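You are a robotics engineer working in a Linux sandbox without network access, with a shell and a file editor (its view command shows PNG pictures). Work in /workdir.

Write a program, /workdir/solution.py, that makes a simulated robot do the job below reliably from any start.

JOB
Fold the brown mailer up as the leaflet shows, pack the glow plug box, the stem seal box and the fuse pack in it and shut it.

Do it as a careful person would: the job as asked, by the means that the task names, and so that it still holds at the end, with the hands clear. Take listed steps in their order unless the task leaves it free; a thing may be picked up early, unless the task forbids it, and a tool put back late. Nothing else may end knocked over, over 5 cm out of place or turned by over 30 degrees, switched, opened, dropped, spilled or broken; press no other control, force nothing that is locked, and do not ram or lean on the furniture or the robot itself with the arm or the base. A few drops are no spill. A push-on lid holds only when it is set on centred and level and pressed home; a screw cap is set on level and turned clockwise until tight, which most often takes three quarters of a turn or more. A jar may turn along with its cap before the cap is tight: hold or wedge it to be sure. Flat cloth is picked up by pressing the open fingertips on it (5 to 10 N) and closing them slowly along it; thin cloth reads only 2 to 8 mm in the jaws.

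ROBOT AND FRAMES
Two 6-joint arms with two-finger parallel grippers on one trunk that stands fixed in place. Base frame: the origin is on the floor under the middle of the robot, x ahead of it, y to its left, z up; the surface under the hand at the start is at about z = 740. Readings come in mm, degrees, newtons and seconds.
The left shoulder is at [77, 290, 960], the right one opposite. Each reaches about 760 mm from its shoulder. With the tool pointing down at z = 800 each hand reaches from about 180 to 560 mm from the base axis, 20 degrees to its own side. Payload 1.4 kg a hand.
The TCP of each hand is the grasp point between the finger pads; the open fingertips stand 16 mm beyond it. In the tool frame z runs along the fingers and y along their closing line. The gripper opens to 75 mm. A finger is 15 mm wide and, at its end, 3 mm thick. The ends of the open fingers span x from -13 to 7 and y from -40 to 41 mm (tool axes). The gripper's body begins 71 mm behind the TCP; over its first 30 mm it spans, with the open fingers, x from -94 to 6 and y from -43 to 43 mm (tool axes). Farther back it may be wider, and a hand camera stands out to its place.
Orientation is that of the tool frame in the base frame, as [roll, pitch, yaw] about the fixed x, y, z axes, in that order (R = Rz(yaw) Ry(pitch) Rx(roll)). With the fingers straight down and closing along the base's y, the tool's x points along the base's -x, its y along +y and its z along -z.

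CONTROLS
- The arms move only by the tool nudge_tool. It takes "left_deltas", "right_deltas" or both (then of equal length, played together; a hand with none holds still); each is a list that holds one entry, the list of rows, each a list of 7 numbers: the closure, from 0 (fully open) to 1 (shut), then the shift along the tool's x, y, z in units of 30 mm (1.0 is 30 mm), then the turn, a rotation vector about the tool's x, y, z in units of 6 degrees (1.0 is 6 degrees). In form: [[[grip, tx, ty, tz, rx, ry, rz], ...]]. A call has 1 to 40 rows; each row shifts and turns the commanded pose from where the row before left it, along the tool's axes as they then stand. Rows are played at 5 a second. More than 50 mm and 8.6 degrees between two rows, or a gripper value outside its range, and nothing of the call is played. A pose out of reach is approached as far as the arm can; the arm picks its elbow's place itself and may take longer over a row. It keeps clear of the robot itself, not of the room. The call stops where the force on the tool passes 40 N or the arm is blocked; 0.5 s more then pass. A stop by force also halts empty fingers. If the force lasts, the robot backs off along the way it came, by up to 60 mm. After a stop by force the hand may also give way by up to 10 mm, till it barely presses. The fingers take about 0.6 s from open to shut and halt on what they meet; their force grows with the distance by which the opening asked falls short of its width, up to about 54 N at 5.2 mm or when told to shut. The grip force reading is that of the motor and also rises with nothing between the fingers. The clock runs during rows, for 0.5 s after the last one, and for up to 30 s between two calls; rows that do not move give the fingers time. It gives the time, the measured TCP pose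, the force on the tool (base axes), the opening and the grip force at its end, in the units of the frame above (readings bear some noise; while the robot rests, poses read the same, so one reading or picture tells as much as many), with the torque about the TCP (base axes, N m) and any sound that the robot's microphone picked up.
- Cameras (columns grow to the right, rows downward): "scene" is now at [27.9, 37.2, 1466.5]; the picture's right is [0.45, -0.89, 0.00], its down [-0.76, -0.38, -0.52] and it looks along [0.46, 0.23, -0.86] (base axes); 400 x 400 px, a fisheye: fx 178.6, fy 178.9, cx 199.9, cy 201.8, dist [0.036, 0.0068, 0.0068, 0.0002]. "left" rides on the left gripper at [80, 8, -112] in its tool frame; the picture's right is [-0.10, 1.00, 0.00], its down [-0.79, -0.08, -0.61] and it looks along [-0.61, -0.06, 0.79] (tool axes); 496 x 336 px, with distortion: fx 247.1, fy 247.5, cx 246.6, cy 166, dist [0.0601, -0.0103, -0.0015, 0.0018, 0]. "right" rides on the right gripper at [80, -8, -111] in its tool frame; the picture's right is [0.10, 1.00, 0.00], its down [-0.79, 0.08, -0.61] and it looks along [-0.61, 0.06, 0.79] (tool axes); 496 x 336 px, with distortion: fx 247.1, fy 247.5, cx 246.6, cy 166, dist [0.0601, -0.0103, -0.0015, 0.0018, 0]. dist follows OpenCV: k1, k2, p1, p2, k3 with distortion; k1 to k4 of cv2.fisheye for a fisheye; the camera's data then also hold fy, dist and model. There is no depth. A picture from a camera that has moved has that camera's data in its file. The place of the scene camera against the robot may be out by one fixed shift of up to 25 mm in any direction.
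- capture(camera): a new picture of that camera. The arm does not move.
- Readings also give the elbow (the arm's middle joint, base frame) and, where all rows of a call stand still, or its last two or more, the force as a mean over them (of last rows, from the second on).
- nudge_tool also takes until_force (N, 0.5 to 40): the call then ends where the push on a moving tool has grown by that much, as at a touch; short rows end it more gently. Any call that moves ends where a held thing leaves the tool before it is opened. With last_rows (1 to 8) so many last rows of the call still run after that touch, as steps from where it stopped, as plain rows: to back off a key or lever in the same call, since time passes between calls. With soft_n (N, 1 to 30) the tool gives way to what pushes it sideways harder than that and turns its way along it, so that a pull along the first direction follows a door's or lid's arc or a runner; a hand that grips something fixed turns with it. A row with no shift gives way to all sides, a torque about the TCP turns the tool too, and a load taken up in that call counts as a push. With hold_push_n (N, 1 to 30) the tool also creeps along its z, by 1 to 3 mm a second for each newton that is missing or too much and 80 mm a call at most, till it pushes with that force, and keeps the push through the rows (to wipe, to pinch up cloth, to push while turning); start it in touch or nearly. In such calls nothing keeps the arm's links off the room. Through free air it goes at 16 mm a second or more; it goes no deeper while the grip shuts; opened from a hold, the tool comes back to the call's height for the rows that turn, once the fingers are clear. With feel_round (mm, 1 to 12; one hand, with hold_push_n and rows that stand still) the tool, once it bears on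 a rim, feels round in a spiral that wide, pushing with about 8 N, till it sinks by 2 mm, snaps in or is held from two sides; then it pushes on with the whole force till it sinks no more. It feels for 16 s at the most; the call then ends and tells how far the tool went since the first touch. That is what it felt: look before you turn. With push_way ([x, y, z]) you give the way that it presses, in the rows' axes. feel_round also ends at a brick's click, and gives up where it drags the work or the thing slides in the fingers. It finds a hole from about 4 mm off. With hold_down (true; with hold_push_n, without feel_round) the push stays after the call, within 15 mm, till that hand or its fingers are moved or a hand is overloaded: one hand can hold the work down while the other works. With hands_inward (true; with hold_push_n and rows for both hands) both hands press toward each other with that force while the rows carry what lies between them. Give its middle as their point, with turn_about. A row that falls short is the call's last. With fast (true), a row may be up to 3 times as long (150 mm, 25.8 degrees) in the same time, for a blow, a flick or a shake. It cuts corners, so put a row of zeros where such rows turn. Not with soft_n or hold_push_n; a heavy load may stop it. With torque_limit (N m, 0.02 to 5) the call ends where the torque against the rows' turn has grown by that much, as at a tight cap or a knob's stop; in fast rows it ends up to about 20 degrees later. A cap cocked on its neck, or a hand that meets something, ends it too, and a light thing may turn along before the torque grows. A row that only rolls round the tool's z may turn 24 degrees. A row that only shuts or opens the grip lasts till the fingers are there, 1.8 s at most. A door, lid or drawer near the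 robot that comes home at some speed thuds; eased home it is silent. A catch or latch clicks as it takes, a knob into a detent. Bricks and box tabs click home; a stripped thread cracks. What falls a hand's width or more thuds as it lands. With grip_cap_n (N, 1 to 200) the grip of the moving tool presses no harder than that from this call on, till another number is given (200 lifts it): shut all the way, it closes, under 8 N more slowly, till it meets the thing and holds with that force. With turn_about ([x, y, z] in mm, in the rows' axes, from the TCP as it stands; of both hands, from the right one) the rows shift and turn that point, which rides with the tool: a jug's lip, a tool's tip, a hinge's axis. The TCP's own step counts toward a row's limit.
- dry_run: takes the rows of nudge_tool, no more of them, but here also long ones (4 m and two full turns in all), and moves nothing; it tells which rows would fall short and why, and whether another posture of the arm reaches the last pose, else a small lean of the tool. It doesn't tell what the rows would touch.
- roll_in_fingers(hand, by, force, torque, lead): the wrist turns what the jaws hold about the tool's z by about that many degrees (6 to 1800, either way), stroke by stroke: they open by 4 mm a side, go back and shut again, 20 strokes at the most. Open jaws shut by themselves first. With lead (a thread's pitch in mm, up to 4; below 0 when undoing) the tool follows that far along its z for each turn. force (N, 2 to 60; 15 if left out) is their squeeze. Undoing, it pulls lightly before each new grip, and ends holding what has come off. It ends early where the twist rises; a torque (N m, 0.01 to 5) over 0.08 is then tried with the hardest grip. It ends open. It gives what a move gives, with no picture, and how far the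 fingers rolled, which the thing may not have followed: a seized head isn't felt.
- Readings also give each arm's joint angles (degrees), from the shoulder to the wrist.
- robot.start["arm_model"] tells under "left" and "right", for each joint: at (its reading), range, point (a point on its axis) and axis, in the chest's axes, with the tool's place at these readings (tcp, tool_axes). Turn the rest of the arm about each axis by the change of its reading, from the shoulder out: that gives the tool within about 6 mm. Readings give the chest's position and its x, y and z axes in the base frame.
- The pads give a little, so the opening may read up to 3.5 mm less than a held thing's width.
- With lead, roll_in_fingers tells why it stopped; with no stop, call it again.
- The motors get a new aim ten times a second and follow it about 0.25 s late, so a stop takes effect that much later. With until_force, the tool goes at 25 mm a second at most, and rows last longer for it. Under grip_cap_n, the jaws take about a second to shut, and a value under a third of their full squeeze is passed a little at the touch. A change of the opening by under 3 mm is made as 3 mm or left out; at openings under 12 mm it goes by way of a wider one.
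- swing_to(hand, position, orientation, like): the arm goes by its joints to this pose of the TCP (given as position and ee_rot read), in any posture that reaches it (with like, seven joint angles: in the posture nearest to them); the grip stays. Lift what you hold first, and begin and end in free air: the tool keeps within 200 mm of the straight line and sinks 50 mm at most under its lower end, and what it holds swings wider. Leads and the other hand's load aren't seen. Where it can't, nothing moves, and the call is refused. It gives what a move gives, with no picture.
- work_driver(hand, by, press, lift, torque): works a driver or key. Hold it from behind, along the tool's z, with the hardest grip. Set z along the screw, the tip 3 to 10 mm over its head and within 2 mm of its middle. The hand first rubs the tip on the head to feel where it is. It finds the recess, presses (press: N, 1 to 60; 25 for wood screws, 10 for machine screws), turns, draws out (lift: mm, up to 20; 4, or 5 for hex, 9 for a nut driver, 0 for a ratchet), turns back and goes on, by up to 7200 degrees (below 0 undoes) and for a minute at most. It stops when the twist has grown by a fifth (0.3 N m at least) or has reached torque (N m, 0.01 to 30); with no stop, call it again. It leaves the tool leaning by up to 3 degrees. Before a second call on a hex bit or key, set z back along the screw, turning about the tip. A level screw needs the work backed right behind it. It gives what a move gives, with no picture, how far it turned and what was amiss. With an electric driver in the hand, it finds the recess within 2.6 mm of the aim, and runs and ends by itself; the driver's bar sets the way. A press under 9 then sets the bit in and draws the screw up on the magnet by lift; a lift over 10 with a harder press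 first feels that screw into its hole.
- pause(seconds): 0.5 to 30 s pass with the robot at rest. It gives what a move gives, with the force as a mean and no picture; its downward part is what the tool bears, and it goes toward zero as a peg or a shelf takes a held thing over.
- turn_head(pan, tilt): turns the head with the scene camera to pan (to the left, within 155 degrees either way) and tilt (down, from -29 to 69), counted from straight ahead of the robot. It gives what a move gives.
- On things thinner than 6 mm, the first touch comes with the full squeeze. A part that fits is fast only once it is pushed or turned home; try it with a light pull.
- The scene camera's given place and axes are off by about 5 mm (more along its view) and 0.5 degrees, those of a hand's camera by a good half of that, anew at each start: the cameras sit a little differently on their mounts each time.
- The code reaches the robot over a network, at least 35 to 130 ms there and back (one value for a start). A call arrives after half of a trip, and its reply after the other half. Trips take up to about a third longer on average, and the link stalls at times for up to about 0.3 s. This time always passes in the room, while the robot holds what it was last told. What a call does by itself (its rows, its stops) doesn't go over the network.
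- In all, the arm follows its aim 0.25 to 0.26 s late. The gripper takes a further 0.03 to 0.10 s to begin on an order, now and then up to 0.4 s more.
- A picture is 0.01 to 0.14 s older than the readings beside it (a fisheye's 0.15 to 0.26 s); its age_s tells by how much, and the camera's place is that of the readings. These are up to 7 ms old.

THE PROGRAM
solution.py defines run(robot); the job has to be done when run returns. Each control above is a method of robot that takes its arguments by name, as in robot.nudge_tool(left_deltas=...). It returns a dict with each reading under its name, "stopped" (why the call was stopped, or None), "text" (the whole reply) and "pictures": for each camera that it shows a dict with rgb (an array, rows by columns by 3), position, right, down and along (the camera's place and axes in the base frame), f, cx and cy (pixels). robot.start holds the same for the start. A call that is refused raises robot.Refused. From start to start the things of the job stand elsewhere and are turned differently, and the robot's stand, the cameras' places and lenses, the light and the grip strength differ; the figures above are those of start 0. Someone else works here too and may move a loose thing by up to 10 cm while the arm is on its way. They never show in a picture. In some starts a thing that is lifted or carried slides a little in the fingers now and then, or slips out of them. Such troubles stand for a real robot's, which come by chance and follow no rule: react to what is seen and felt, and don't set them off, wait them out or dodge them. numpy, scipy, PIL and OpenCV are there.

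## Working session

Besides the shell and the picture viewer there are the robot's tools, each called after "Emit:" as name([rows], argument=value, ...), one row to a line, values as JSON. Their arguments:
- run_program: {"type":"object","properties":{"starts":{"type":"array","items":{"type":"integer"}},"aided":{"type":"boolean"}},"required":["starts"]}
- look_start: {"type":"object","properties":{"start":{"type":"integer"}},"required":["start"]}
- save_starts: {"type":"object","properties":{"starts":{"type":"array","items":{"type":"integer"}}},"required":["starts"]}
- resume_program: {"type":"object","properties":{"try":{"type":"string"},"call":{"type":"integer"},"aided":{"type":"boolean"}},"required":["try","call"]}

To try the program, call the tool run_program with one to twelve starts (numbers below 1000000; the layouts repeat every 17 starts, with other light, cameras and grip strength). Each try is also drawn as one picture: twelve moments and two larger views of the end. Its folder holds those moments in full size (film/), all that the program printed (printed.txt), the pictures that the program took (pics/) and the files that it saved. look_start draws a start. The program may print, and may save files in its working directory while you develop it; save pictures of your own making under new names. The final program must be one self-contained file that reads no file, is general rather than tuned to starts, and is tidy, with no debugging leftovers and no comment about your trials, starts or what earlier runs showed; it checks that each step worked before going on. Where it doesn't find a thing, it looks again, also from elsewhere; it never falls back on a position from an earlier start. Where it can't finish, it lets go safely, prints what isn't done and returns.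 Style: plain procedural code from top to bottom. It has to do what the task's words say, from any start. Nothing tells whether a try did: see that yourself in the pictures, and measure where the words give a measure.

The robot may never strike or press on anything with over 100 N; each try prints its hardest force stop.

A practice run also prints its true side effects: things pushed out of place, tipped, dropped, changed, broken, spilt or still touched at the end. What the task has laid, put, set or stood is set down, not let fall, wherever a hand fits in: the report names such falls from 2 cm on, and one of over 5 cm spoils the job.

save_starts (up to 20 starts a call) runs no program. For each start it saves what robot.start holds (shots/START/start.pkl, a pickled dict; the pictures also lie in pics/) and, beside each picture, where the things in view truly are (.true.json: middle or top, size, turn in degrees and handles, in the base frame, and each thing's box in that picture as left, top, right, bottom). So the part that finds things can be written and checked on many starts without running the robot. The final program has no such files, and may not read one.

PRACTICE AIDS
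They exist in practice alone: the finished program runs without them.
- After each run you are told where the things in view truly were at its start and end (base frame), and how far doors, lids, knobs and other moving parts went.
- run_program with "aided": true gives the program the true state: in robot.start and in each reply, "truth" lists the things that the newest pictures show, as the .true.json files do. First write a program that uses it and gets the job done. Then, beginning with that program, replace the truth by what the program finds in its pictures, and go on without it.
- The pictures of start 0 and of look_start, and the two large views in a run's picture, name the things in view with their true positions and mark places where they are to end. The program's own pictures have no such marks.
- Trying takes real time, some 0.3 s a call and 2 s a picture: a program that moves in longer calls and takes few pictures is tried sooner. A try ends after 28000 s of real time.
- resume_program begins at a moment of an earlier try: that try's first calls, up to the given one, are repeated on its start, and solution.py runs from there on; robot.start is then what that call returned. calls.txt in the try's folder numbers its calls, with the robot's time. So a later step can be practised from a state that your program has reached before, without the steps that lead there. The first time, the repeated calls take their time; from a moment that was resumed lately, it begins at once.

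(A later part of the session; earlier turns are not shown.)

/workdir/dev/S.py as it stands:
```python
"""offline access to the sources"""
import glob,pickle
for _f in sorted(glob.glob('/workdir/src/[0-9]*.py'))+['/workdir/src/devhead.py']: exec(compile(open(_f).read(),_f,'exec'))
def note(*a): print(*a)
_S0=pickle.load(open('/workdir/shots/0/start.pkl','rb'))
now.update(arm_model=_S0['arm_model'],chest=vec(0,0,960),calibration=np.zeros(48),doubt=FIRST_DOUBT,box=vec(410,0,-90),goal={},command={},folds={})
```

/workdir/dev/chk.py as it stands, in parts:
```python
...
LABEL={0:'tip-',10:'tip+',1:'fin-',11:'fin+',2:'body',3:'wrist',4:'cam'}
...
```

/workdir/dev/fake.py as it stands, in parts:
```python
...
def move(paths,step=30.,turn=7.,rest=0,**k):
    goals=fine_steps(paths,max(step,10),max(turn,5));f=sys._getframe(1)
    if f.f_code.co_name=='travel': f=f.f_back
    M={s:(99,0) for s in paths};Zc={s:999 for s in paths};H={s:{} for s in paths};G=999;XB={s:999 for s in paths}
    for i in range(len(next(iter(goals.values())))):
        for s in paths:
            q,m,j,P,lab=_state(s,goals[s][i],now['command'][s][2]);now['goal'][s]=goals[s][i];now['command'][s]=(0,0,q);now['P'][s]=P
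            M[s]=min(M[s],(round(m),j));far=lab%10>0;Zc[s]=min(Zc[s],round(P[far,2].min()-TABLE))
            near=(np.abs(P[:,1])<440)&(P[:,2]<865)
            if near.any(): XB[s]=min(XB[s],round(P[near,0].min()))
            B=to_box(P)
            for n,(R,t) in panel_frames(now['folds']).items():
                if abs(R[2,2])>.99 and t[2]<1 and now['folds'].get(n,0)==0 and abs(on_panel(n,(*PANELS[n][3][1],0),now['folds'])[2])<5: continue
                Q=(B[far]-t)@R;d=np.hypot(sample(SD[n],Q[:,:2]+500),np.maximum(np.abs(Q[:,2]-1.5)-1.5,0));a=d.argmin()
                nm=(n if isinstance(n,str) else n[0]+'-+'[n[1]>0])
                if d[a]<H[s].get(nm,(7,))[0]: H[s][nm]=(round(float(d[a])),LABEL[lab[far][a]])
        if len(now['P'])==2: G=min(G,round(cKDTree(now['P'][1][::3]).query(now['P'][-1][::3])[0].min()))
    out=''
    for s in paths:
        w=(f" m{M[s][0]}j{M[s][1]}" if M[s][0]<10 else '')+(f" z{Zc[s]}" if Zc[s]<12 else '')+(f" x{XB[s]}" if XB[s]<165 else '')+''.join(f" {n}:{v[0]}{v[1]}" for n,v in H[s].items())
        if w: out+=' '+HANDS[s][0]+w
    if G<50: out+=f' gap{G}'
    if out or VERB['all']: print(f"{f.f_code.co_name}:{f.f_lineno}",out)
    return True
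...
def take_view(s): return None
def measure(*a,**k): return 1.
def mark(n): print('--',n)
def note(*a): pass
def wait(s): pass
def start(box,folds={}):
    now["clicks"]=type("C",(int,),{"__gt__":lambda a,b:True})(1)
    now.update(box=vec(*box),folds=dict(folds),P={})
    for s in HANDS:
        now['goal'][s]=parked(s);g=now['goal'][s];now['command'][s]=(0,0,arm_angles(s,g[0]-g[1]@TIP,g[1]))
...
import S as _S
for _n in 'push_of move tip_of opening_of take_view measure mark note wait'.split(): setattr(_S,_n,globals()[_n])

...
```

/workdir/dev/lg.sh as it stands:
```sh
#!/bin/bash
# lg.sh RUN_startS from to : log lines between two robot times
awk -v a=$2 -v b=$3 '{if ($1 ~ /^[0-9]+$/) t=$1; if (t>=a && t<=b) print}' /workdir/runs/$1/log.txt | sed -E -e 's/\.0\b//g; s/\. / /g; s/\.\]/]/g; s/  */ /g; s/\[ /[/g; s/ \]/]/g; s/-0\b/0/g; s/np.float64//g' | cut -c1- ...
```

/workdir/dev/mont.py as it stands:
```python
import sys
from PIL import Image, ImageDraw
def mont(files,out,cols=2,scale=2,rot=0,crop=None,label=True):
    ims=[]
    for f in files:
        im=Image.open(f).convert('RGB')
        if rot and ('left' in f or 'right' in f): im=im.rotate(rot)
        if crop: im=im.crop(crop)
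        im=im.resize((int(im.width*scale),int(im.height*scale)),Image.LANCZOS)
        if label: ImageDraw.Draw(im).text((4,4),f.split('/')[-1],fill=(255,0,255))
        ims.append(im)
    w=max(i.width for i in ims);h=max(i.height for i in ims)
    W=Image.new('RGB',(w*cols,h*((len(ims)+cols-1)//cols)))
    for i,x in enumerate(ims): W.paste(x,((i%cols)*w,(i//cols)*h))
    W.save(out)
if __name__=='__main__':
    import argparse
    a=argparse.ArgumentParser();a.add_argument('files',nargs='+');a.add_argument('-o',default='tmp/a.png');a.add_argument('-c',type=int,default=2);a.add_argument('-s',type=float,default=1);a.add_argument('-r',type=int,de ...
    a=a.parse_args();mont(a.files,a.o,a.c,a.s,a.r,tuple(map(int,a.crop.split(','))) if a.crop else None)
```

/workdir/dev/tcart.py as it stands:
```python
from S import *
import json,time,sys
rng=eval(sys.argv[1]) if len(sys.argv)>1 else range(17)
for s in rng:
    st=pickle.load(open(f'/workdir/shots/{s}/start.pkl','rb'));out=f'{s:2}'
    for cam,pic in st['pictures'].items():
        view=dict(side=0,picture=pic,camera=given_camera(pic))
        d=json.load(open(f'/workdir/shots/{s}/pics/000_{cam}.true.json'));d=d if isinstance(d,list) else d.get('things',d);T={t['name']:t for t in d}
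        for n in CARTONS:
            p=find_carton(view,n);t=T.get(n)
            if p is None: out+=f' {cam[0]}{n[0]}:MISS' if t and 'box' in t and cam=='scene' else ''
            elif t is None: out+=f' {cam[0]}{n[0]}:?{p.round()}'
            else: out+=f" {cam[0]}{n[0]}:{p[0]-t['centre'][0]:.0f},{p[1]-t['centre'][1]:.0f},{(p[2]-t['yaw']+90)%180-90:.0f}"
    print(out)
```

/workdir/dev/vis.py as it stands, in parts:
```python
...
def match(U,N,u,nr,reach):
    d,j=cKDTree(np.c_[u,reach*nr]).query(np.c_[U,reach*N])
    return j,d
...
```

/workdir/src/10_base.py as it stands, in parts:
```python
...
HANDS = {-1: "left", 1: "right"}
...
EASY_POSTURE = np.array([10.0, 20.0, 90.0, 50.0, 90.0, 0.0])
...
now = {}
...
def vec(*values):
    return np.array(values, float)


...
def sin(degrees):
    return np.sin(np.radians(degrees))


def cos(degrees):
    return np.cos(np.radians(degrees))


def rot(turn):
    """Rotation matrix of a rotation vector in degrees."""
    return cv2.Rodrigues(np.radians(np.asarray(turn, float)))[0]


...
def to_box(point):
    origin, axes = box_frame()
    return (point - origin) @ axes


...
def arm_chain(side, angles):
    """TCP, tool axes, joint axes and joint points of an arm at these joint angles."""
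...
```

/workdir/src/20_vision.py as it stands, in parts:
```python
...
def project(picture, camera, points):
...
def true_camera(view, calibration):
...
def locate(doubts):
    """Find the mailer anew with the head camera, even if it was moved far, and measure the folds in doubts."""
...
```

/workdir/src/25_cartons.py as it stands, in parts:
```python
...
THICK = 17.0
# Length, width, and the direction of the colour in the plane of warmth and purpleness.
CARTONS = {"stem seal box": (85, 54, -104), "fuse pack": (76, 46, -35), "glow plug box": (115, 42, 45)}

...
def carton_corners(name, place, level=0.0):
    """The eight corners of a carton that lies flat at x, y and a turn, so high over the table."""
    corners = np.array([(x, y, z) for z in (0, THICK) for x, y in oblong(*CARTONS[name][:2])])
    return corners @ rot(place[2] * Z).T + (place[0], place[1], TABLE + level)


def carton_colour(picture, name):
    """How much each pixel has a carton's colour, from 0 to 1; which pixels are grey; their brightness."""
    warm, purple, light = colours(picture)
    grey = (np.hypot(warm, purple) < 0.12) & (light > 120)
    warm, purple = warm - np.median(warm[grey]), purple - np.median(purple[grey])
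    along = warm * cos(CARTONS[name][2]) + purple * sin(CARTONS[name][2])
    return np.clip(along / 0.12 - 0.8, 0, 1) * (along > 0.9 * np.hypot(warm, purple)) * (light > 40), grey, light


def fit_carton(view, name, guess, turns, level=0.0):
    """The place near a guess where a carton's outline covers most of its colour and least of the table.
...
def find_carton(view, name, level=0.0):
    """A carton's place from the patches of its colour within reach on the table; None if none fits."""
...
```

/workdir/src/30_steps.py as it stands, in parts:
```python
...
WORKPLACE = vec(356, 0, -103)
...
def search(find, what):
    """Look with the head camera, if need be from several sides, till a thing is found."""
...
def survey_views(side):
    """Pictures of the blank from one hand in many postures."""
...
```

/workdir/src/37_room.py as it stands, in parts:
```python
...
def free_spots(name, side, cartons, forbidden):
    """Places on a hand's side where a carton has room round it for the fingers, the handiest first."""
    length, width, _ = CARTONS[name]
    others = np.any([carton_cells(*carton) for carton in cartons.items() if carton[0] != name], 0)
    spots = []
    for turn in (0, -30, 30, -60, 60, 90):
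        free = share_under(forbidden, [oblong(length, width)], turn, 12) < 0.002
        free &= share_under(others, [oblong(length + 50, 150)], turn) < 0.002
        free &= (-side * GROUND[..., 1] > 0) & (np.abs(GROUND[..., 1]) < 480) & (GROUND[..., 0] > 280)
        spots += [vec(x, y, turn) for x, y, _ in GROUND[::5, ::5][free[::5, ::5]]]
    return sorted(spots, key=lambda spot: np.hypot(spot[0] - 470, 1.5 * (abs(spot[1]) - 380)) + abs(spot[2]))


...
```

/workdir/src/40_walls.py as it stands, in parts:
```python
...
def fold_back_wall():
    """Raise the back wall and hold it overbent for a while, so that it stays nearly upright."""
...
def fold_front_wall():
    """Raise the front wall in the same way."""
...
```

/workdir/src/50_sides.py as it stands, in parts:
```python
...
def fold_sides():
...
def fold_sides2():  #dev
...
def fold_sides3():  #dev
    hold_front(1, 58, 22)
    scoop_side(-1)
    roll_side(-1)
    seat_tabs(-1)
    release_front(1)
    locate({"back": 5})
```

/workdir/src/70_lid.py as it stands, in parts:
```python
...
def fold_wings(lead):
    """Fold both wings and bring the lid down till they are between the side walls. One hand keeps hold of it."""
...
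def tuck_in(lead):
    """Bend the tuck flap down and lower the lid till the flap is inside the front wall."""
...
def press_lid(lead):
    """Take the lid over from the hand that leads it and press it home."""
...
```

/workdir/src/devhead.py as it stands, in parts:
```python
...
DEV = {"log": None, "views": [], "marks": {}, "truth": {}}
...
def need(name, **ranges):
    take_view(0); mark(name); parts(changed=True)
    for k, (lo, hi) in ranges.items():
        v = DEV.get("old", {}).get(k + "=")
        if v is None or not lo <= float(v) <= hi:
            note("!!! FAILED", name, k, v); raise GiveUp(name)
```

View /workdir/tmp/a.png

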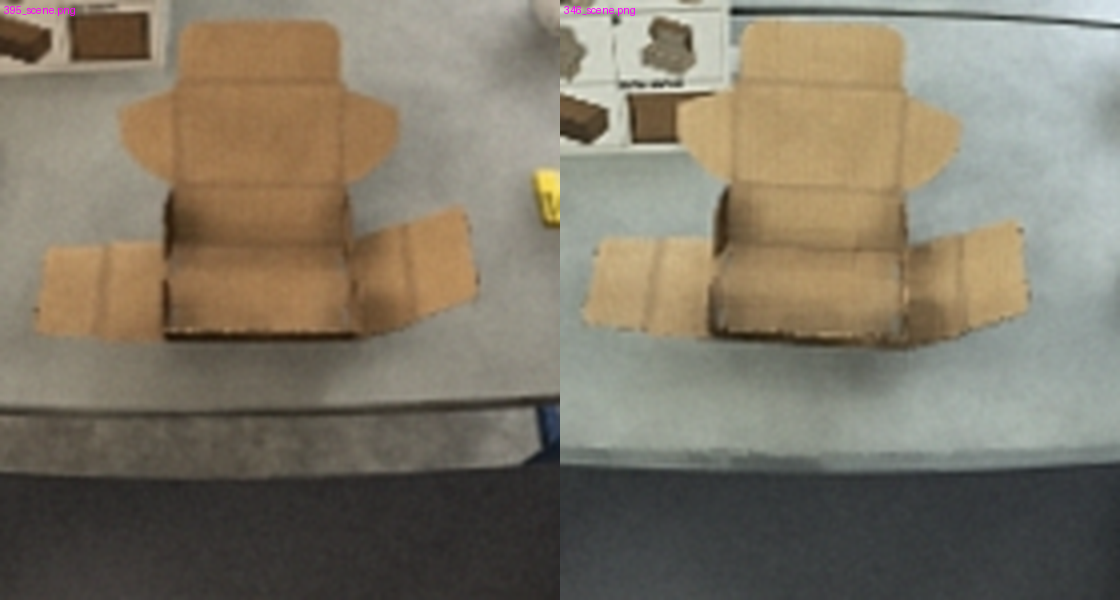

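View /workdir/tmp/b.png

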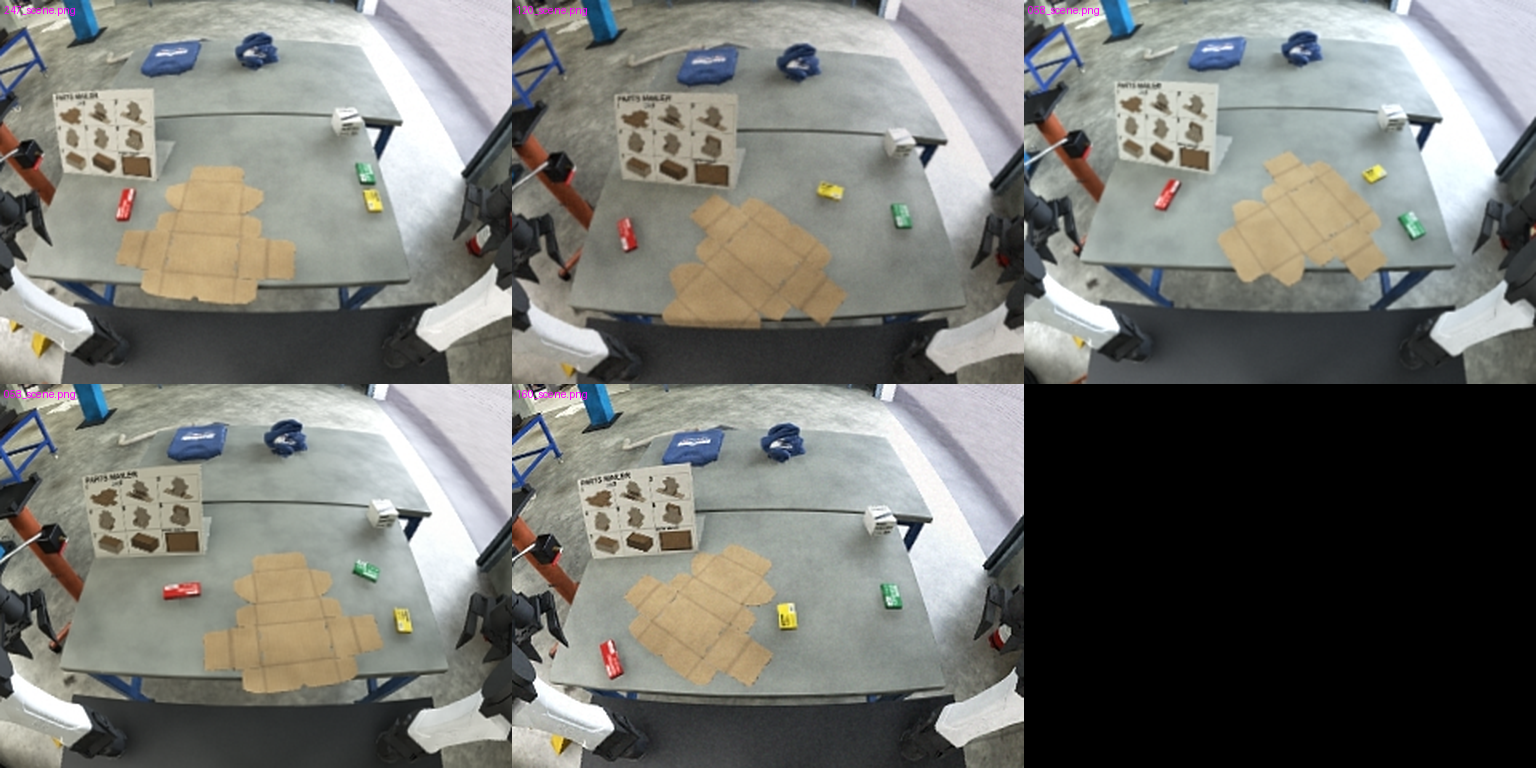

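```bash
cd /workdir; python3 - <<'E'
import re
p='src/25_cartons.py';s=open(p).read()
s=s.replace('''# Length, width, and the direction of the colour in the plane of warmth and purpleness.
CARTONS = {"stem seal box": (85, 54, -104), "fuse pack": (76, 46, -35), "glow plug box": (115, 42, 45)}''','''# Length, width, and the colour's direction and least full strength in the plane of warmth and purpleness.
CARTONS = {"stem seal box": (85, 54, -104, 0.12), "fuse pack": (76, 46, -35, 0.21), "glow plug box": (115, 42, 45, 0.19)}''')
s=s.replace('''    along = warm * cos(CARTONS[name][2]) + purple * sin(CARTONS[name][2])
    return np.clip(along / 0.12 - 0.8, 0, 1) * (along''','''    direction, strength = CARTONS[name][2:]
    along = warm * cos(direction) + purple * sin(direction)
    return np.clip(1.8 * along / strength - 0.8, 0, 1) * (along''')
open(p,'w').write(s)
p='src/37_room.py';s=open(p).read()
s=s.replace("length, width, _ = CARTONS[name]","length, width = CARTONS[name][:2]")
open(p,'w').write(s)
E
cat > dev/tviews.py <<'E'
from S import *
import sys,time
seen=set();R={n:[] for n in CARTONS};notes=[]
import S
S.note=lambda *a: notes.append(a)
DEV["cand"]=1
for f in sorted(glob.glob(f'/workdir/runs/{sys.argv[1]}/view*.pkl')):
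    v=pickle.load(open(f,'rb'))
    if v['side'] or not v['truth']: continue
    now.update(v['now'])
    for n in CARTONS:
        t=[t for t in v['truth'] if t['name']==n]
        if not t: continue
        t=t[0];key=(f[:-12],n,round(t['centre'][0]),round(t['centre'][1]),round(float(v['picture']['along'][1]),1),bool(now['calibration'].any()))
        if key in seen: continue
        seen.add(key);notes.clear();p=find_carton(v,n)
        sc=sorted([round(a[3]*a[4],2) for a in notes])[::-1]
        if p is None: print('MISS',f[14:],n,t['centre'],sc);continue
        e=(p[0]-t['centre'][0],p[1]-t['centre'][1],(p[2]-t['yaw']+90)%180-90)
        R[n].append((*e,sc[0],(sc+[0])[1]))
        if now['calibration'].any() and (np.hypot(*e[:2])>12 or abs(e[2])>10) or np.hypot(*e[:2])>30: print('BAD',f[14:],n,t['centre'],np.round(e),sc)
for n in R: a=np.array(R[n]);print(n,len(a),'rms',np.sqrt((a[:,:3]**2).mean(0)),'min score',a[:,3].min(),'max second',a[:,4].max())
E
cd dev; time python3 tviews.py '06*'; python3 tcart.py | cut -c1-200
```

```text
BAD 060_start1701/view019.pkl stem seal box [529.0, -115.0, 748.0] [-19.  -6.   9.] [np.float64(0.61)]
BAD 060_start1701/view019.pkl fuse pack [372.0, -223.0, 748.0] [-21.  -3.   0.] [np.float64(0.67)]
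BAD 060_start1701/view019.pkl glow plug box [550.0, 468.0, 748.0] [-15.  -7.   3.] [np.float64(0.75)]
BAD 060_start1701/view021.pkl stem seal box [529.0, -115.0, 748.0] [-23.  -7.   6.] [np.float64(0.66)]
BAD 060_start1701/view021.pkl fuse pack [372.0, -223.0, 748.0] [-24.  -6.   0.] [np.float64(0.66)]
BAD 060_start1701/view021.pkl glow plug box [550.0, 468.0, 748.0] [-19.  -9.   3.] [np.float64(0.73), np.float64(0.36)]
BAD 060_start1701/view022.pkl stem seal box [529.0, -115.0, 748.0] [-18.  -6.   8.] [np.float64(0.66)]
BAD 060_start1701/view022.pkl fuse pack [372.0, -223.0, 748.0] [-18.  -3.   0.] [np.float64(0.69)]
BAD 060_start1701/view022.pkl glow plug box [550.0, 468.0, 748.0] [-13.  -9.   2.] [np.float64(0.76)]
BAD 060_start1701/view027.pkl glow plug box [517.0, 415.0, 748.0] [-15.  -6.   4.] [np.float64(0.72)]
BAD 060_start1701/view029.pkl glow plug box [517.0, 415.0, 748.0] [-20.  -8.   6.] [np.float64(0.69)]
BAD 060_start1701/view030.pkl glow plug box [517.0, 415.0, 748.0] [-13.  -7.   2.] [np.float64(0.75)]
BAD 060_start1701/view035.pkl fuse pack [529.0, -376.0, 748.0] [-26.  -3.   0.] [np.float64(0.54)]
BAD 060_start1701/view037.pkl fuse pack [529.0, -376.0, 748.0] [-28.  -4.   0.] [np.float64(0.4)]
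BAD 060_start1701/view038.pkl fuse pack [529.0, -376.0, 748.0] [-21.  -5.   1.] [np.float64(0.5)]
BAD 060_start1701/view043.pkl stem seal box [643.0, -377.0, 748.0] [-24.  -4.   2.] [np.float64(0.51)]
BAD 060_start1701/view045.pkl stem seal box [643.0, -377.0, 748.0] [-28.  -6.   3.] [np.float64(0.43)]
BAD 060_start1701/view046.pkl stem seal box [643.0, -377.0, 748.0] [-21.  -5.   4.] [np.float64(0.55)]
BAD 060_start1704/view019.pkl stem seal box [446.0, -417.0, 748.0] [-12.   0.   2.] [np.float64(0.71)]
BAD 060_start1704/view019.pkl fuse pack [646.0, -327.0, 748.0] [-10.   1.  11.] [np.float64(0.53)]
BAD 060_start1704/view021.pkl stem seal box [446.0, -417.0, 748.0] [-11.   5.   1.] [np.float64(0.7)]
BAD 060_start1704/view022.pkl stem seal box [446.0, -417.0, 748.0] [-15.  -1.   2.] [np.float64(0.75)]
BAD 060_start1704/view022.pkl fuse pack [646.0, -327.0, 748.0] [-14.  -1.   8.] [np.float64(0.57)]
BAD 060_start1706/view019.pkl stem seal box [613.0, -378.0, 748.0] [ 8. 16.  4.] [np.float64(0.66)]
BAD 060_start1706/view019.pkl fuse pack [425.0, -463.0, 748.0] [ 6. 13.  3.] [np.float64(0.59)]
BAD 060_start1706/view019.pkl glow plug box [528.0, 219.0, 748.0] [-7. 13.  4.] [np.float64(0.76), np.float64(0.31), np.float64(-0.21)]
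BAD 060_start1706/view021.pkl stem seal box [613.0, -378.0, 748.0] [ 5. 18.  4.] [np.float64(0.6)]
BAD 060_start1706/view021.pkl fuse pack [425.0, -463.0, 748.0] [ 4. 16.  2.] [np.float64(0.44)]
BAD 060_start1706/view021.pkl glow plug box [528.0, 219.0, 748.0] [-8. 17.  5.] [np.float64(0.75), np.float64(0.35), np.float64(-0.01)]
BAD 060_start1706/view022.pkl stem seal box [613.0, -378.0, 748.0] [ 9. 13.  5.] [np.float64(0.71)]
BAD 060_start1706/view022.pkl fuse pack [425.0, -463.0, 748.0] [ 8. 10.  3.] [np.float64(0.59)]
BAD 060_start1707/view037.pkl stem seal box [631.0, -374.0, 748.0] [-10.  -9.   3.] [np.float64(0.74)]
BAD 060_start1707/view037.pkl fuse pack [510.0, -379.0, 748.0] [-10.  -8.   4.] [np.float64(0.59)]
BAD 060_start1710/view019.pkl stem seal box [257.0, -389.0, 748.0] [-15.  -3.   3.] [np.float64(0.75)]
BAD 060_start1710/view019.pkl fuse pack [392.0, -339.0, 748.0] [-13.  -2.   4.] [np.float64(0.72)]
BAD 060_start1710/view024.pkl stem seal box [358.0, -461.0, 748.0] [-15.  -3.   0.] [np.float64(0.76)]
BAD 060_start1710/view029.pkl fuse pack [622.0, -456.0, 748.0] [-14.  -2.  -0.] [np.float64(0.63)]
MISS 060_start1713/view000.pkl fuse pack [513.0, -485.0, 748.0] [np.float64(-0.09)]
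MISS 060_start1713/view019.pkl fuse pack [513.0, -485.0, 748.0] [np.float64(-0.09)]
MISS 060_start1713/view022.pkl fuse pack [513.0, -485.0, 748.0] []
stem seal box 45 rms [12.2  8.8  4.1] min score 0.43 max second 0.0
fuse pack 40 rms [12.7  8.   4.1] min score 0.4 max second 0.0
glow plug box 40 rms [9.9 8.8 3.3] min score 0.62 max second 0.4
 0 ss:4,14,3 sf:MISS sg:-2,11,2 rs:9,3,4 rf:8,13,3 lg:-17,-3,3
 1 sf:-10,27,1 rs:17,46,5 rf:6,43,-1 lg:26,-3,1
 2 ss:13,2,0 sg:18,1,4 rs:-12,20,-5 rf:-6,-1,-4 lg:8,-10,3
 3 ss:2,26,2 sg:-3,25,3 rs:-9,-19,1 rf:-11,-17,0 lg:-16,-16,0
 4 ss:-10,15,-1 sf:-16,16,7 rs:15,6,1 rf:28,15,2 lg:-19,-24,-1
 5 ss:1,-23,2 sf:1,-22,6 sg:-7,-30,1 rs:2,2,2 rf:4,7,2 lg:-26,-55,2
 6 ss:14,2,25 sf:15,8,1 sg:17,0,2 rs:-32,-4,3 rf:-20,2,0
 7 ss:MISS sf:5,-11,-2 sg:9,-12,3 rs:-7,3,-2 rf:-8,12,-6 ls:-31,2,-10 lg:-9,-1,-2
 8 ss:-22,15,1 sf:-21,16,4 sg:-18,8,5 rf:7,-10,2 lg:-58,13,8
 9 ss:9,21,-2 sg:14,25,5 rs:0,-8,-4 rf:12,-23,-5 rg:33,-22,-2 lg:9,-33,-4
10 ss:-25,-11,4 sf:-26,-11,1 sg:?[547. 721.  74.] rs:9,3,1 rf:9,5,1 lf:-30,-29,-33
11 ss:3,24,2 sf:1,22,2 sg:10,15,2 rs:10,-3,6 rf:9,1,1 lg:5,-5,3
12 ss:9,18,6 sf:7,17,4 sg:7,10,2 rs:0,2,2 rf:-4,5,2 lf:-23,15,6 lg:-2,14,-4
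13 ss:-18,23,4 sf:MISS sg:-10,22,2 rs:-6,-8,1 rf:-8,-3,0
14 ss:-8,18,4 sf:MISS sg:-11,18,3 rs:2,9,-0 rg:20,28,-4 ls:4,-13,1 lf:13,-5,-2 lg:-12,-7,2
15 ss:12,-13,1 sf:11,-10,4 sg:14,-5,4 rs:14,1,2 rf:14,6,2 lg:0,-5,-3
16 ss:20,-19,4 sf:17,-20,4 sg:11,-17,5 rs:8,-9,-3 rf:14,-12,-1 lg:26,-13,-5
real	0m7.440s
user	0m7.034s
sys	0m0.596s
```

```bash
cd /workdir; python3 - <<'E'
import pickle,numpy as np
from PIL import Image
ims=[pickle.load(open(f'runs/060_start1713/view{n:03d}.pkl','rb'))['picture']['rgb'] for n in (19,21,22,23)]
Image.fromarray(np.hstack([i[110:270,230:390] for i in ims])).resize((1600,400),Image.LANCZOS).save('tmp/a.png')
E
dev/lg.sh 060_start1710 0 9999 | grep -B3 -A2 "leant" | cut -c1-250 | head -12; dev/lg.sh 060_start1713 0 260 | grep -v survey_vie | head -40 | cut -c1-200
```

```text
613 fold_ear l[-58 -42 33] e[-3 10 1] F[3 -6 0] o0 box(404,4,-90) F=87 Lfe=168
616 fold_ear l[-130 -26 32] e[-2 1 -1] F[-2 -3 1] o0 box(404,4,-91) F=88 Lfe=91
measured [396.7 3.4 -91.3] {'back': 68} 159 of 246
628 fold_ear l[-137 99 19] e[-3 -2 1] F[0 -3 0] o0 !! the left forearm leant on something, up to 20 N
633 fold_ear l[-100 28 45] e[0 -3 -1] F[1 -2 2] o0 box(402,5,-91) B=73 Lbe=92
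637 fold_ear l[-55 63 34] e[0 -4 1] F[2 3 -1] o0 box(404,4,-92) B=52 Lbe=158
5 begin l[-439 -232 218] e[0 -1 -2] F[-2 1 2] o75 r[498 -14 218] e[1 1 -2] F[-1 -2 -1] o75 box(358,-139,-117)
measured [360.1 -149.6 -116.9] {} 198 of 405
measured [360.3 -149.7 -116.9] {} 196 of 419
calibrated 4370 6805 2 [0.6 0.4 1.3 0.6 0.8 0 2.3 -1.2] [353.4 -140.6 -116.9]
measured [353.4 -140.8 -116.8] {} 196 of 412
park fuse pack [510.6 -487 58.5] [400 -420 0] (30, -6) 20
83 pick_up r[269 285 76] e[1 -3 1] F[0 0 -1] o75 
carton fuse pack [507.1 -485 61.2] 0.82 0.98 [513, -485, 748] -118
86 pick_up r[235 292 21] e[1 -1 2] F[0 1 -2] o75 
99 pick_up r[235 291 4] e[2 -2 -1] F[-1 -4 -3] o56 
102 pick_up r[234 291 5] e[1 -1 -1] F[0 -2 0] o46 
103 pick_up r[234 291 14] e[0 -2 -5] F[0 0 3] o46 
held 46.1 0.556352381148506
104 set_down r[235 292 42] e[1 0 -3] F[0 -5 2] o46 
105 set_down r[231 258 43] e[-1 -4 -2] F[-2 -5 2] o46 
107 set_down r[229 229 43] e[-1 -3 -2] F[-1 -4 2] o46 
108 set_down r[227 198 43] e[-1 -3 -2] F[0 -4 1] o46 
110 set_down r[225 168 42] e[-1 -3 -3] F[0 -3 2] o46 
111 set_down r[226 170 18] e[0 -1 0] F[1 1 -1] o46 
set [225.5 169.1 4.8] 46.1 {'name': 'fuse pack', 'centre': [408, -421, 748], 'size': [76, 46, 17], 'yaw': -179, 'tilt': 0, 'foot_top_z': [740, 757]}
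123 set_down r[226 170 6] e[0 -1 2] F[0 0 -2] o56 
124 set_down r[226 175 112] e[0 4 -1] F[0 0 2] o56 
measured [353.5 -140.9 -116.8] {} 198 of 401
park glow plug box [260.2 332.6 138.2] [460 400 -30] (0, 0) 28
135 pick_up l[-377 -293 86] e[2 0 1] F[1 0 -2] o75 
carton glow plug box [258.7 332.1 316.2] 0.74 0.99 [262, 333, 748] 137
137 pick_up l[-376 -296 17] e[2 -2 2] F[0 1 -2] o75 
150 pick_up l[-378 -294 0] e[0 0 0] F[0 -2 2] o52 
153 pick_up l[-378 -295 1] e[0 0 1] F[-1 -1 -1] o41 
154 pick_up l[-378 -295 13] e[0 0 -1] F[1 0 3] o41 
held 41.4 -2.3574338614887433
156 set_down l[-379 -293 45] e[0 1 0] F[1 0 4] o41 
157 set_down l[-417 -255 46] e[-1 1 1] F[-2 3 0] o41 
158 set_down l[-456 -219 45] e[-1 0 0] F[-3 3 2] o41 
160 set_down l[-494 -182 44] e[-2 0 -1] F[-3 3 1] o41 
161 set_down l[-532 -144 46] e[-2 1 1] F[-3 4 1] o41 
163 set_down l[-530 -147 20] e[0 -2 2] F[-1 0 -1] o41 
set [-530.5 -145.7 0.5] 41.4 {'name': 'glow plug box', 'centre': [462, 404, 748], 'size': [115, 42, 17], 'yaw': 150, 'tilt': 0, 'foot_top_z': [740, 757]}
178 set_down l[-530 -145 2] e[0 0 6] F[0 -1 0] o52 
180 set_down l[-531 -146 105] e[0 -1 -4] F[0 1 3] o52 
```

View /workdir/tmp/a.png

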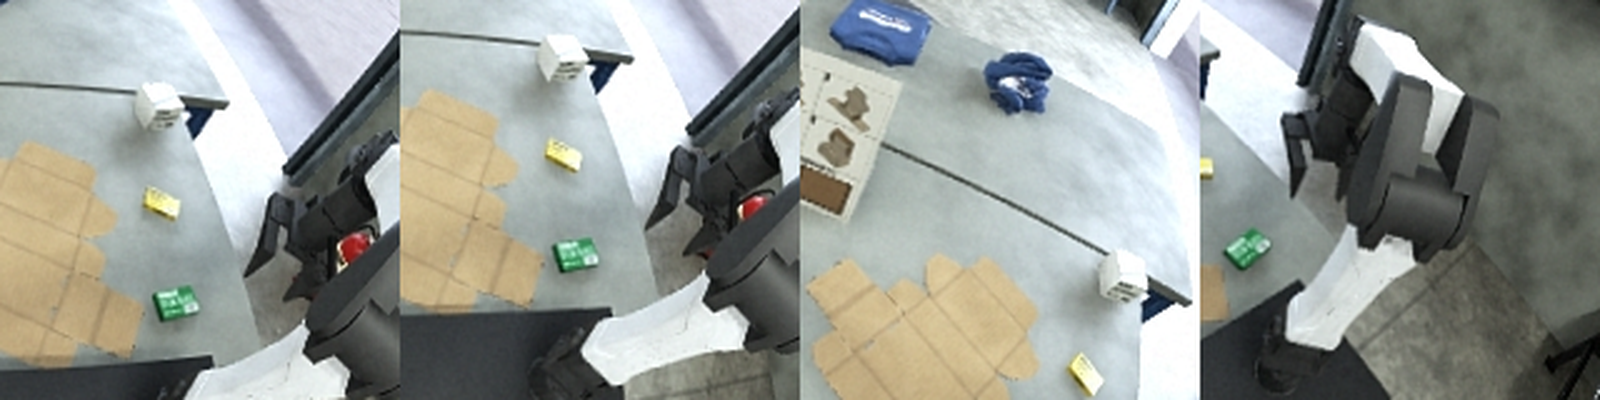

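```bash
cd /workdir; sed -i 's/"fuse pack": (76, 46, -35, 0.21)/"fuse pack": (76, 46, -35, 0.15)/' src/25_cartons.py; cd dev; sed -i 's/np.hypot(\*e\[:2\])>12 or abs(e\[2\])>10/np.hypot(*e[:2])>30 or abs(e[2])>10/' tviews.py;  python3 tviews.py '06*'; python3 tcart.py | grep -E "MISS|\?"
cat > t.py <<'E'
from S import *
from PIL import Image
import re
ims=[]
for d in sorted(glob.glob('/workdir/runs/060_*')):
    L=[l for l in open(d+'/log.txt') if l.startswith('carton')]
    V=[pickle.load(open(f,'rb')) for f in sorted(glob.glob(d+'/view*.pkl'))]
    V=[v for i,v in enumerate(V) if v['side'] and V[i-1]['side']==0 and V[i+1]['side']==0]
    for l,v in zip(L,V):
        n=re.match(r'carton (.*?) \[',l)[1];g=vec(*map(float,re.search(r'\[(.*?)\]',l)[1].split()));now.update(v['now'])
        p,e,c=fit_carton(v,n,g+(8,-8,4),(-10,0,10));print(d[-4:],n[:4],(p-g).round(1),round(e,2),round(c,2),end=' | ')
        im=v['picture']['rgb'].copy();px=project(v['picture'],true_camera(v,now['calibration']),carton_corners(n,p))
        cv2.polylines(im,[np.int32(px[4:])],True,(255,0,255));ims.append(im[60:300,100:400])
ims=ims[:15];ims+=[ims[0]*0]*(-len(ims)%5)
Image.fromarray(np.vstack([np.hstack(ims[i:i+5]) for i in range(0,len(ims),5)])).save('/workdir/tmp/a.png')
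E
python3 t.py
```

```text
MISS 060_start1713/view022.pkl fuse pack [513.0, -485.0, 748.0] [np.float64(0.2), np.float64(-0.02), np.float64(-0.02), np.float64(-0.09)]
stem seal box 45 rms [12.2  8.8  4.1] min score 0.43 max second 0.0
fuse pack 42 rms [12.6  7.9  4. ] min score 0.36 max second 0.0
glow plug box 40 rms [9.9 8.8 3.3] min score 0.62 max second 0.4
 0 ss:4,14,3 sf:MISS sg:-2,11,2 rs:9,3,4 rf:6,13,4 lg:-17,-3,3
 7 ss:MISS sf:5,-11,-1 sg:9,-12,3 rs:-7,3,-2 rf:-8,12,-6 ls:-31,2,-10 lg:-9,-1,-2
10 ss:-25,-11,4 sf:-27,-9,4 sg:?[547. 721.  74.] rs:9,3,1 rf:8,5,0 lf:-24,-12,-83
14 ss:-8,18,4 sf:MISS sg:-11,18,3 rs:2,9,-0 rf:-0,8,0 rg:20,28,-4 ls:4,-13,1 lf:14,-12,6 lg:-12,-7,2
1701 glow [0.  0.5 0. ] 0.68 0.99 | 1701 fuse [-0.5 -0.5 -0.2] 0.84 0.97 | 1701 stem [0.  0.  0.5] 0.69 0.99 | 1703 stem [ 0.  -0.5 -0.2] 0.77 0.99 | 1707 fuse [0. 0. 0.] 0.89 0.84 | 1707 fuse [-0.5  0.5  0.2] 0.82 0.99 | 1707 stem [-2.  -0.5  4.8] 0.67 0.99 | 1709 stem [-0.5  0.  -0.2] 0.72 0.99 | 1709 fuse [ 0.5 -3.  -6.8] 0.87 0.99 | 1710 stem [0.  0.  0.8] 0.71 0.96 | 1710 fuse [ 0.   0.  -0.2] 0.63 0.99 | 1711 stem [0.  0.  0.8] 0.71 0.98 | 1711 fuse [ 0.  -0.5 -0.8] 0.9 0.97 | 1711 glow [-0.5  0.  -0.2] 0.81 0.99 | 1712 glow [ 0.   0.  -0.2] 0.83 0.99 | 1712 stem [-0.5  0.5  0. ] 0.49 1.0 | 1713 fuse [ 0.  -0.5 -0.2] 0.85 0.97 | 1713 glow [ 0.  -0.5  0. ] 0.77 0.98 | 
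```

View /workdir/tmp/a.png

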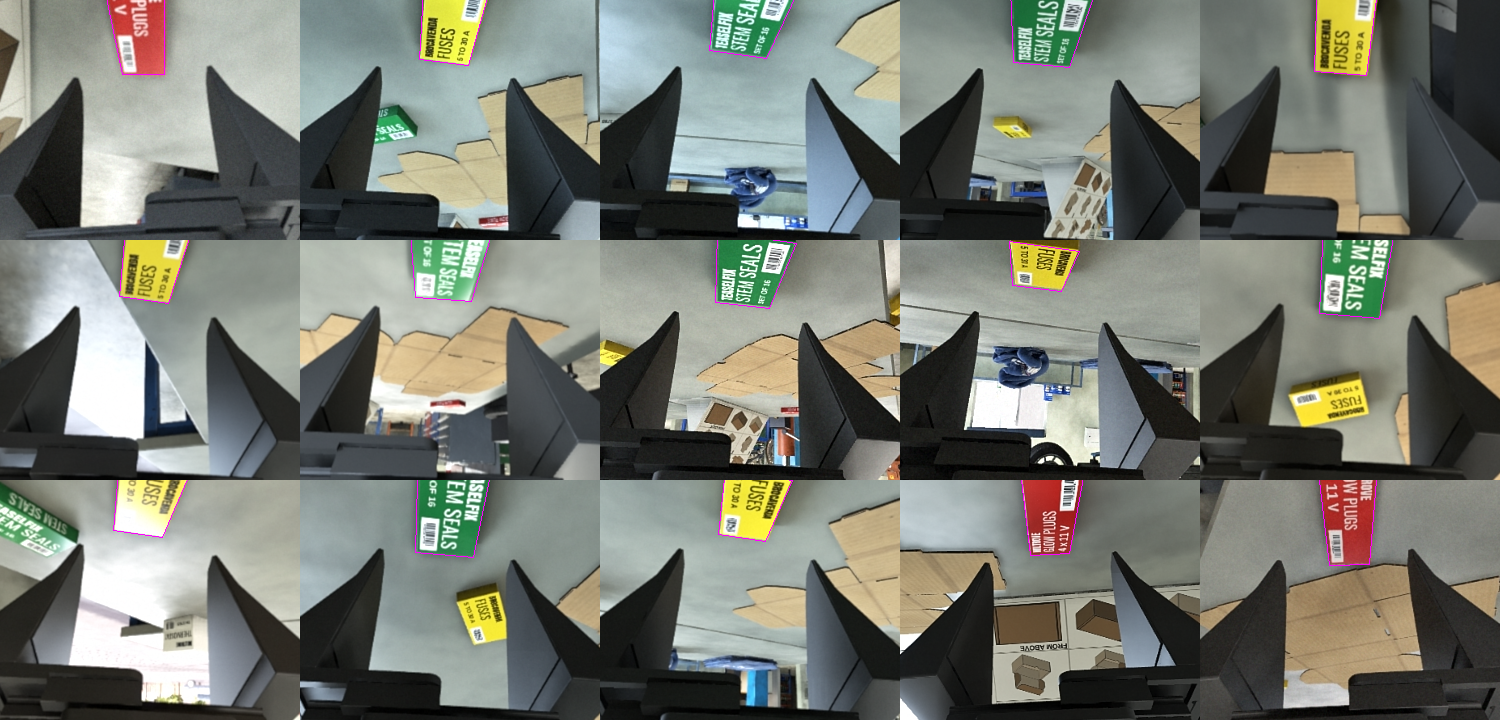

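```bash
cd /workdir; python3 - <<'E'
import json
for s in range(17):
    T={}
    for cam in ('scene','left','right'):
        d=json.load(open(f'shots/{s}/pics/000_{cam}.true.json'));d=d if isinstance(d,list) else d.get('things',d)
        T.update({t['name']:t for t in d})
    if s==10: print([ (k,{a:b for a,b in v.items() if a not in('name','box')}) for k,v in T.items() if not k.startswith('brown')])
E
python3 dev/mont.py $(ls runs/060_start1710/pics/*scene.png | tail -1) -o tmp/a.png -s 3 --crop 40,40,300,300; cat dev/keepout.py | head -30; grep -n "forearm" -r runs/*/log.txt | cut -c1-60,150-260 | head
```

```text
[('stem seal box', {'centre': [257.0, -389.0, 748.0], 'size': [85.0, 54.0, 17.0], 'yaw': 24.0, 'tilt': 0, 'foot_top_z': [740.0, 757.0]}), ('fuse pack', {'centre': [392.0, -339.0, 748.0], 'size': [76.0, 46.0, 17.0], 'yaw': -46.0, 'tilt': 0, 'foot_top_z': [740.0, 757.0]})]
import fake,S,io,contextlib,json,glob
from fake import *
S.push_of=lambda s:vec(0,0,-30)
PTS=[];BL=[]
_st=fake._state
def st(side,g,q):
    r=_st(side,g,q);P=r[3];PTS.append(P[P[:,2]<TABLE+27][:,:2])
    B=on_panels(panel_frames(now['folds'],now['box'],TABLE),RIM_PANEL,RIM_POINT);BL.append(B[B[:,2]<TABLE+22][::3,:2]);return r
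fake._state=st
start((355,0,-103))
def sl(t): now['box']=t.copy()
S.slide_blank=sl
with contextlib.redirect_stdout(io.StringIO()):
    fold_back_wall();now['folds'].update({'back':68,('back ear',1):0,('back ear',-1):0});fold_front_wall();now['folds'].update({'front':75,('front ear',1):0});now['box']=vec(400,0,-91);fold_sides()
im=np.full((850,1400,3),255,np.uint8)
def px(p): p=np.atleast_2d(p);return np.int32(np.c_[700-p[:,1],850-p[:,0]])
for P,c in((np.vstack(BL),(150,200,230)),(np.vstack(PTS),(90,90,90))):
    for p in np.unique(px(P)//3*3,axis=0): cv2.circle(im,tuple(map(int,p)),2,c,-1)
for s in range(17):
    T={}
    for f in glob.glob(f'/workdir/shots/{s}/pics/*.true.json'):
        d=json.load(open(f)); d=d if isinstance(d,list) else d.get('things',d)
        for t in d: T[t['name']]=t
    for n,c in zip(CARTONS,[(0,150,0),(0,180,220),(0,0,220)]):
        if n in T:
            C=carton_corners(n,(*T[n]['centre'][:2],T[n]['yaw']))[:4];cv2.polylines(im,[px(C)],True,c,2);cv2.putText(im,str(s),tuple(map(int,px(C.mean(0))[0]-[8,-5])),0,.6,c,2)
for x in range(200,801,100): cv2.line(im,(0,850-x),(1400,850-x),(200,200,200),1);cv2.putText(im,str(x),(2,850-x),0,.7,(0,0,0),2)
for y in range(-600,601,100): cv2.line(im,(700-y,0),(700-y,850),(200,200,200),1);cv2.putText(im,str(y),(680-y,720),0,.7,(0,0,0),2)
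cv2.imwrite('/workdir/tmp/m.png',cv2.resize(im[:730],None,fx=.7,fy=.7,interpolation=cv2.INTER_AREA))
runs/054_start0/log.txt:82:747 set_down l[ 5. -4. 34.] e[1. Ro=90 Rt=91 the left forearm leant on something, up to 19 N
runs/060_start1710/log.txt:218:628 fold_ear l[-137.   99.   N
```

View /workdir/tmp/a.png

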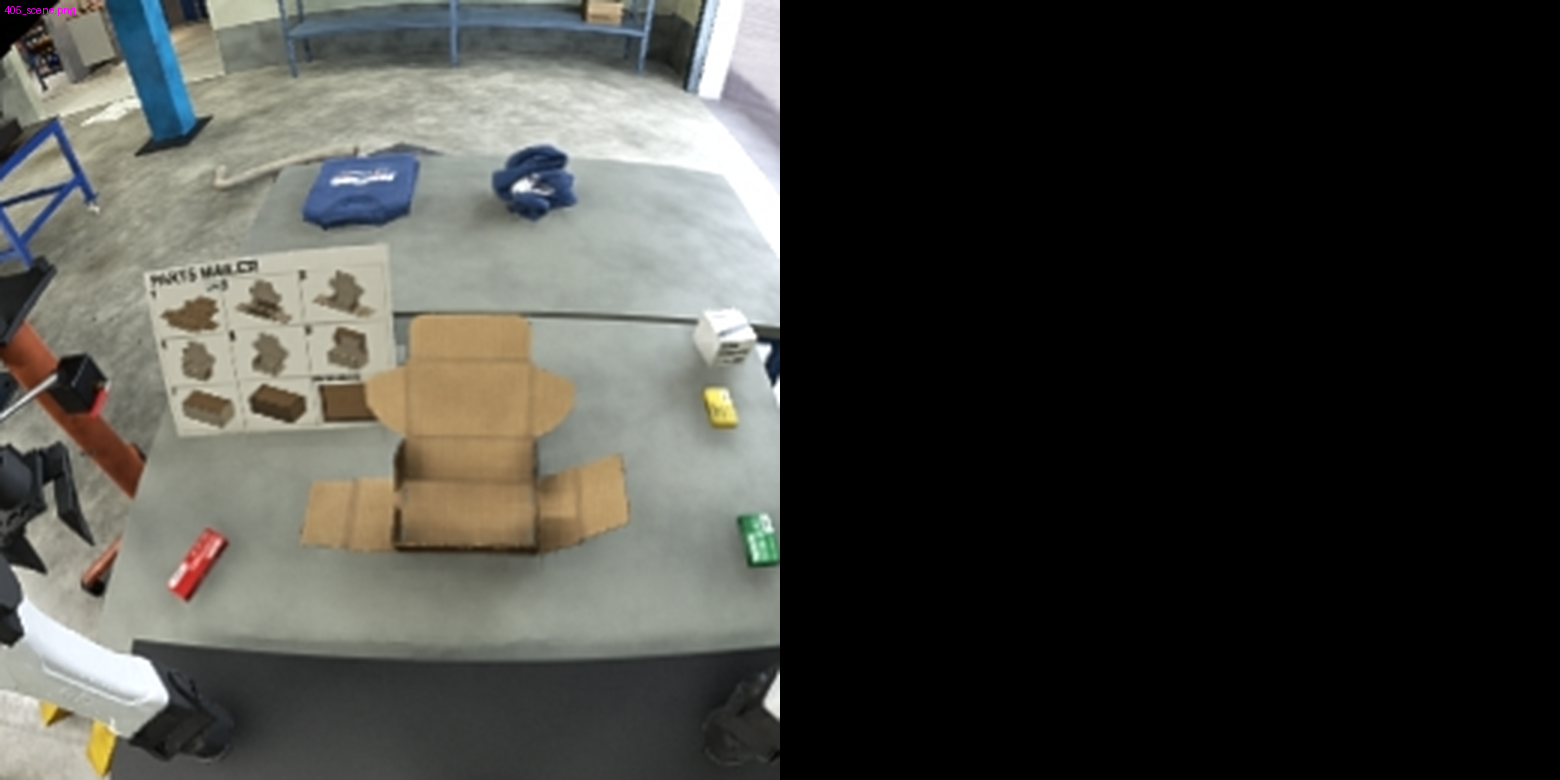

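```bash
cd /workdir/dev; cat > t.py <<'E'
from S import *
from scipy.optimize import least_squares
v=pickle.load(open(sorted(glob.glob('/workdir/runs/060_start1710/view*.pkl'))[-1],'rb'));now.update(v['now'])
cam=true_camera(v,now['calibration']);px=(np.array([(181,437),(397,421),(145,272),(388,245)])+.5)/3+40-.5
def C(p):
    x,y,yaw,w,h,t=p;a=rot(yaw*Z);u=a@(sin(t),0,cos(t));r=a@Y
    return np.array([vec(x,y,740)+r*w,vec(x,y,740),vec(x,y,740)+r*w+u*h,vec(x,y,740)+u*h])
r=least_squares(lambda p:(project(v['picture'],cam,C(p))-px).ravel(),[600,130,0,300,220,15]);print(r.x,r.fun,C(r.x))
m=now['arm_model']['left'];print({k:np.round(v,2).tolist() for k,v in m.items()})
E
python3 t.py; cat maps.py | head -20; sed -n 1,40p items.py
```

```text
[579.2 118.1   1.7 416.8 299.1  30.9] [-0.2 -0.6  0.7  0.6  0.3  0.5 -0.7 -0.4] [[566.7 534.7 740. ]
 [579.2 118.1 740. ]
 [720.3 539.3 996.6]
 [732.7 122.7 996.6]]
from S import *
tiles=[]
for s in range(17):
    st=pickle.load(open(f'/workdir/shots/{s}/start.pkl','rb'));pic=st['pictures']['scene']
    xs=np.arange(1000,50,-5.);ys=np.arange(850,-850,-5.)
    P=np.stack(np.meshgrid(xs,ys,[740.],indexing='ij'),-1)[:,:,0]
    u=project(pic,given_camera(pic),P).astype(np.float32)
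    im=cv2.remap(np.ascontiguousarray(pic['rgb'][...,::-1]),u[...,0],u[...,1],cv2.INTER_CUBIC)
    for x in(200,400,600,800):
        for y in range(-800,801,200): cv2.circle(im,(int((850-y)/5),int((1000-x)/5)),1,(255,0,255),-1)
    cv2.putText(im,str(s),(3,18),0,.7,(0,255,255),2);tiles.append(im)
tiles+=[tiles[0]*0]*3
cv2.imwrite('/workdir/tmp/m.png',np.vstack([np.hstack(tiles[i:i+4]) for i in range(0,20,4)]))
import json,glob
def layout(s):
    T={}
    for f in glob.glob(f'/workdir/shots/{s}/pics/*.true.json'):
        d=json.load(open(f)); d=d if isinstance(d,list) else d.get('things',d)
        for t in d:
            if 'yaw' in t and 'centre' in t: T[t['name']]=(*t['centre'][:2],t['yaw'])
    return TTraceback (most recent call last):
  File "/workdir/dev/t.py", line 9, in <module>
    m=now['arm_model']['left'];print({k:np.round(v,2).tolist() for k,v in m.items()})
                                        ~~~~~~~~^^^^^
    return _wrapfunc(a, 'round', decimals=decimals, out=out)
    return _wrapit(obj, method, *args, **kwds)
    result = getattr(arr, method)(*args, **kwds)
numpy._core._exceptions._UFuncOutputCastingError: Cannot cast ufunc 'multiply' output from dtype('float64') to dtype('bool') with casting rule 'same_kind'
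```

```bash
cd /workdir/dev; python3 - <<'E'
s=open('fake.py').read()
s=s.replace("XB={s:999 for s in paths}","XB={s:999 for s in paths};LF={s:(999,0) for s in paths}")
s=s.replace("            B=to_box(P)\n","""            B=to_box(P)
            pts=arm_chain(s,q)[3];A=np.linspace(pts[2],pts[3],12)
            for Q,r,tag in((P,0,None),(A,40,'forearm')):
                u=(Q-(568,115,740))@rot(30*Y);d=np.linalg.norm(np.c_[np.maximum(-u[:,0],0),np.maximum(-u[:,1],0),np.maximum(u[:,2]-300,0)],axis=1)-r+np.minimum(-u[:,0],0)*(u[:,1]>0)
                LF[s]=min(LF[s],(round(d.min()),tag or LABEL[lab[d.argmin()]]))
""")
s=s.replace("+''.join(f\" {n}:","+(f\" LEAF{LF[s]}\" if LF[s][0]<25 else '')+''.join(f\" {n}:")
s=s.replace("def measure(*a,**k): return 1.","def measure(*a,**k): return 1.\ndef locate(*a,**k): return None\ndef need(*a,**k): print('--',a)")
s=s.replace("take_view measure mark","take_view locate need measure mark")
open('fake.py','w').write(s)
E
cat > tall.py <<'E'
import fake,S,sys
from fake import *
def sl(r): now['box']=r[-1].copy()
S.slide_mailer=sl
start(WORKPLACE)
for s in HANDS: survey_views(s)
fold_back_wall();now['folds'].update({'back':68,('back ear',1):0,('back ear',-1):0});fold_front_wall();now['folds'].update({'front':75,('front ear',1):0});now['box']=vec(400,0,-91)
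fold_sides();now['folds']['back']=55;fold_sides2();fold_sides3();fold_wings(-1);tuck_in(-1);press_lid(-1)
E
python3 tall.py | grep -E "LEAF|--" | sed -E 's/^([a-z_]+:[0-9]+).*( LEAF\([^)]*\)).*/\1\2/'; python3 -c "
from S import *
print(arm_chain(-1,EASY_POSTURE))"
```

```text
fold_ear:54 LEAF(-7, 'body')
fold_ear:55 LEAF(1, 'body')
-- ('ears',)
-- ('first side',)
-- tucked
(array([455.8, 230.2, 939.8]), array([[-0.9,  0.2,  0.3],
       [ 0.2,  1. , -0.1],
       [-0.3, -0. , -0.9]]), array([[ 0. ,  0. , -1. ],
       [ 0.2,  1. ,  0. ],
       [ 0.2,  1. ,  0. ],
       [ 0.2,  1. ,  0. ],
       [ 0.9, -0.2,  0.3],
       [-0.3,  0.1,  0.9]]), array([[  60. ,  300. ,  919.1],
       [  79.7,  296.5,  960. ],
       [ 168.6,  280.8, 1208.1],
       [ 415.5,  237.3, 1180.7],
       [ 477.1,  226.4, 1124.7],
       [ 452.4,  230.8, 1078.1]]))
```

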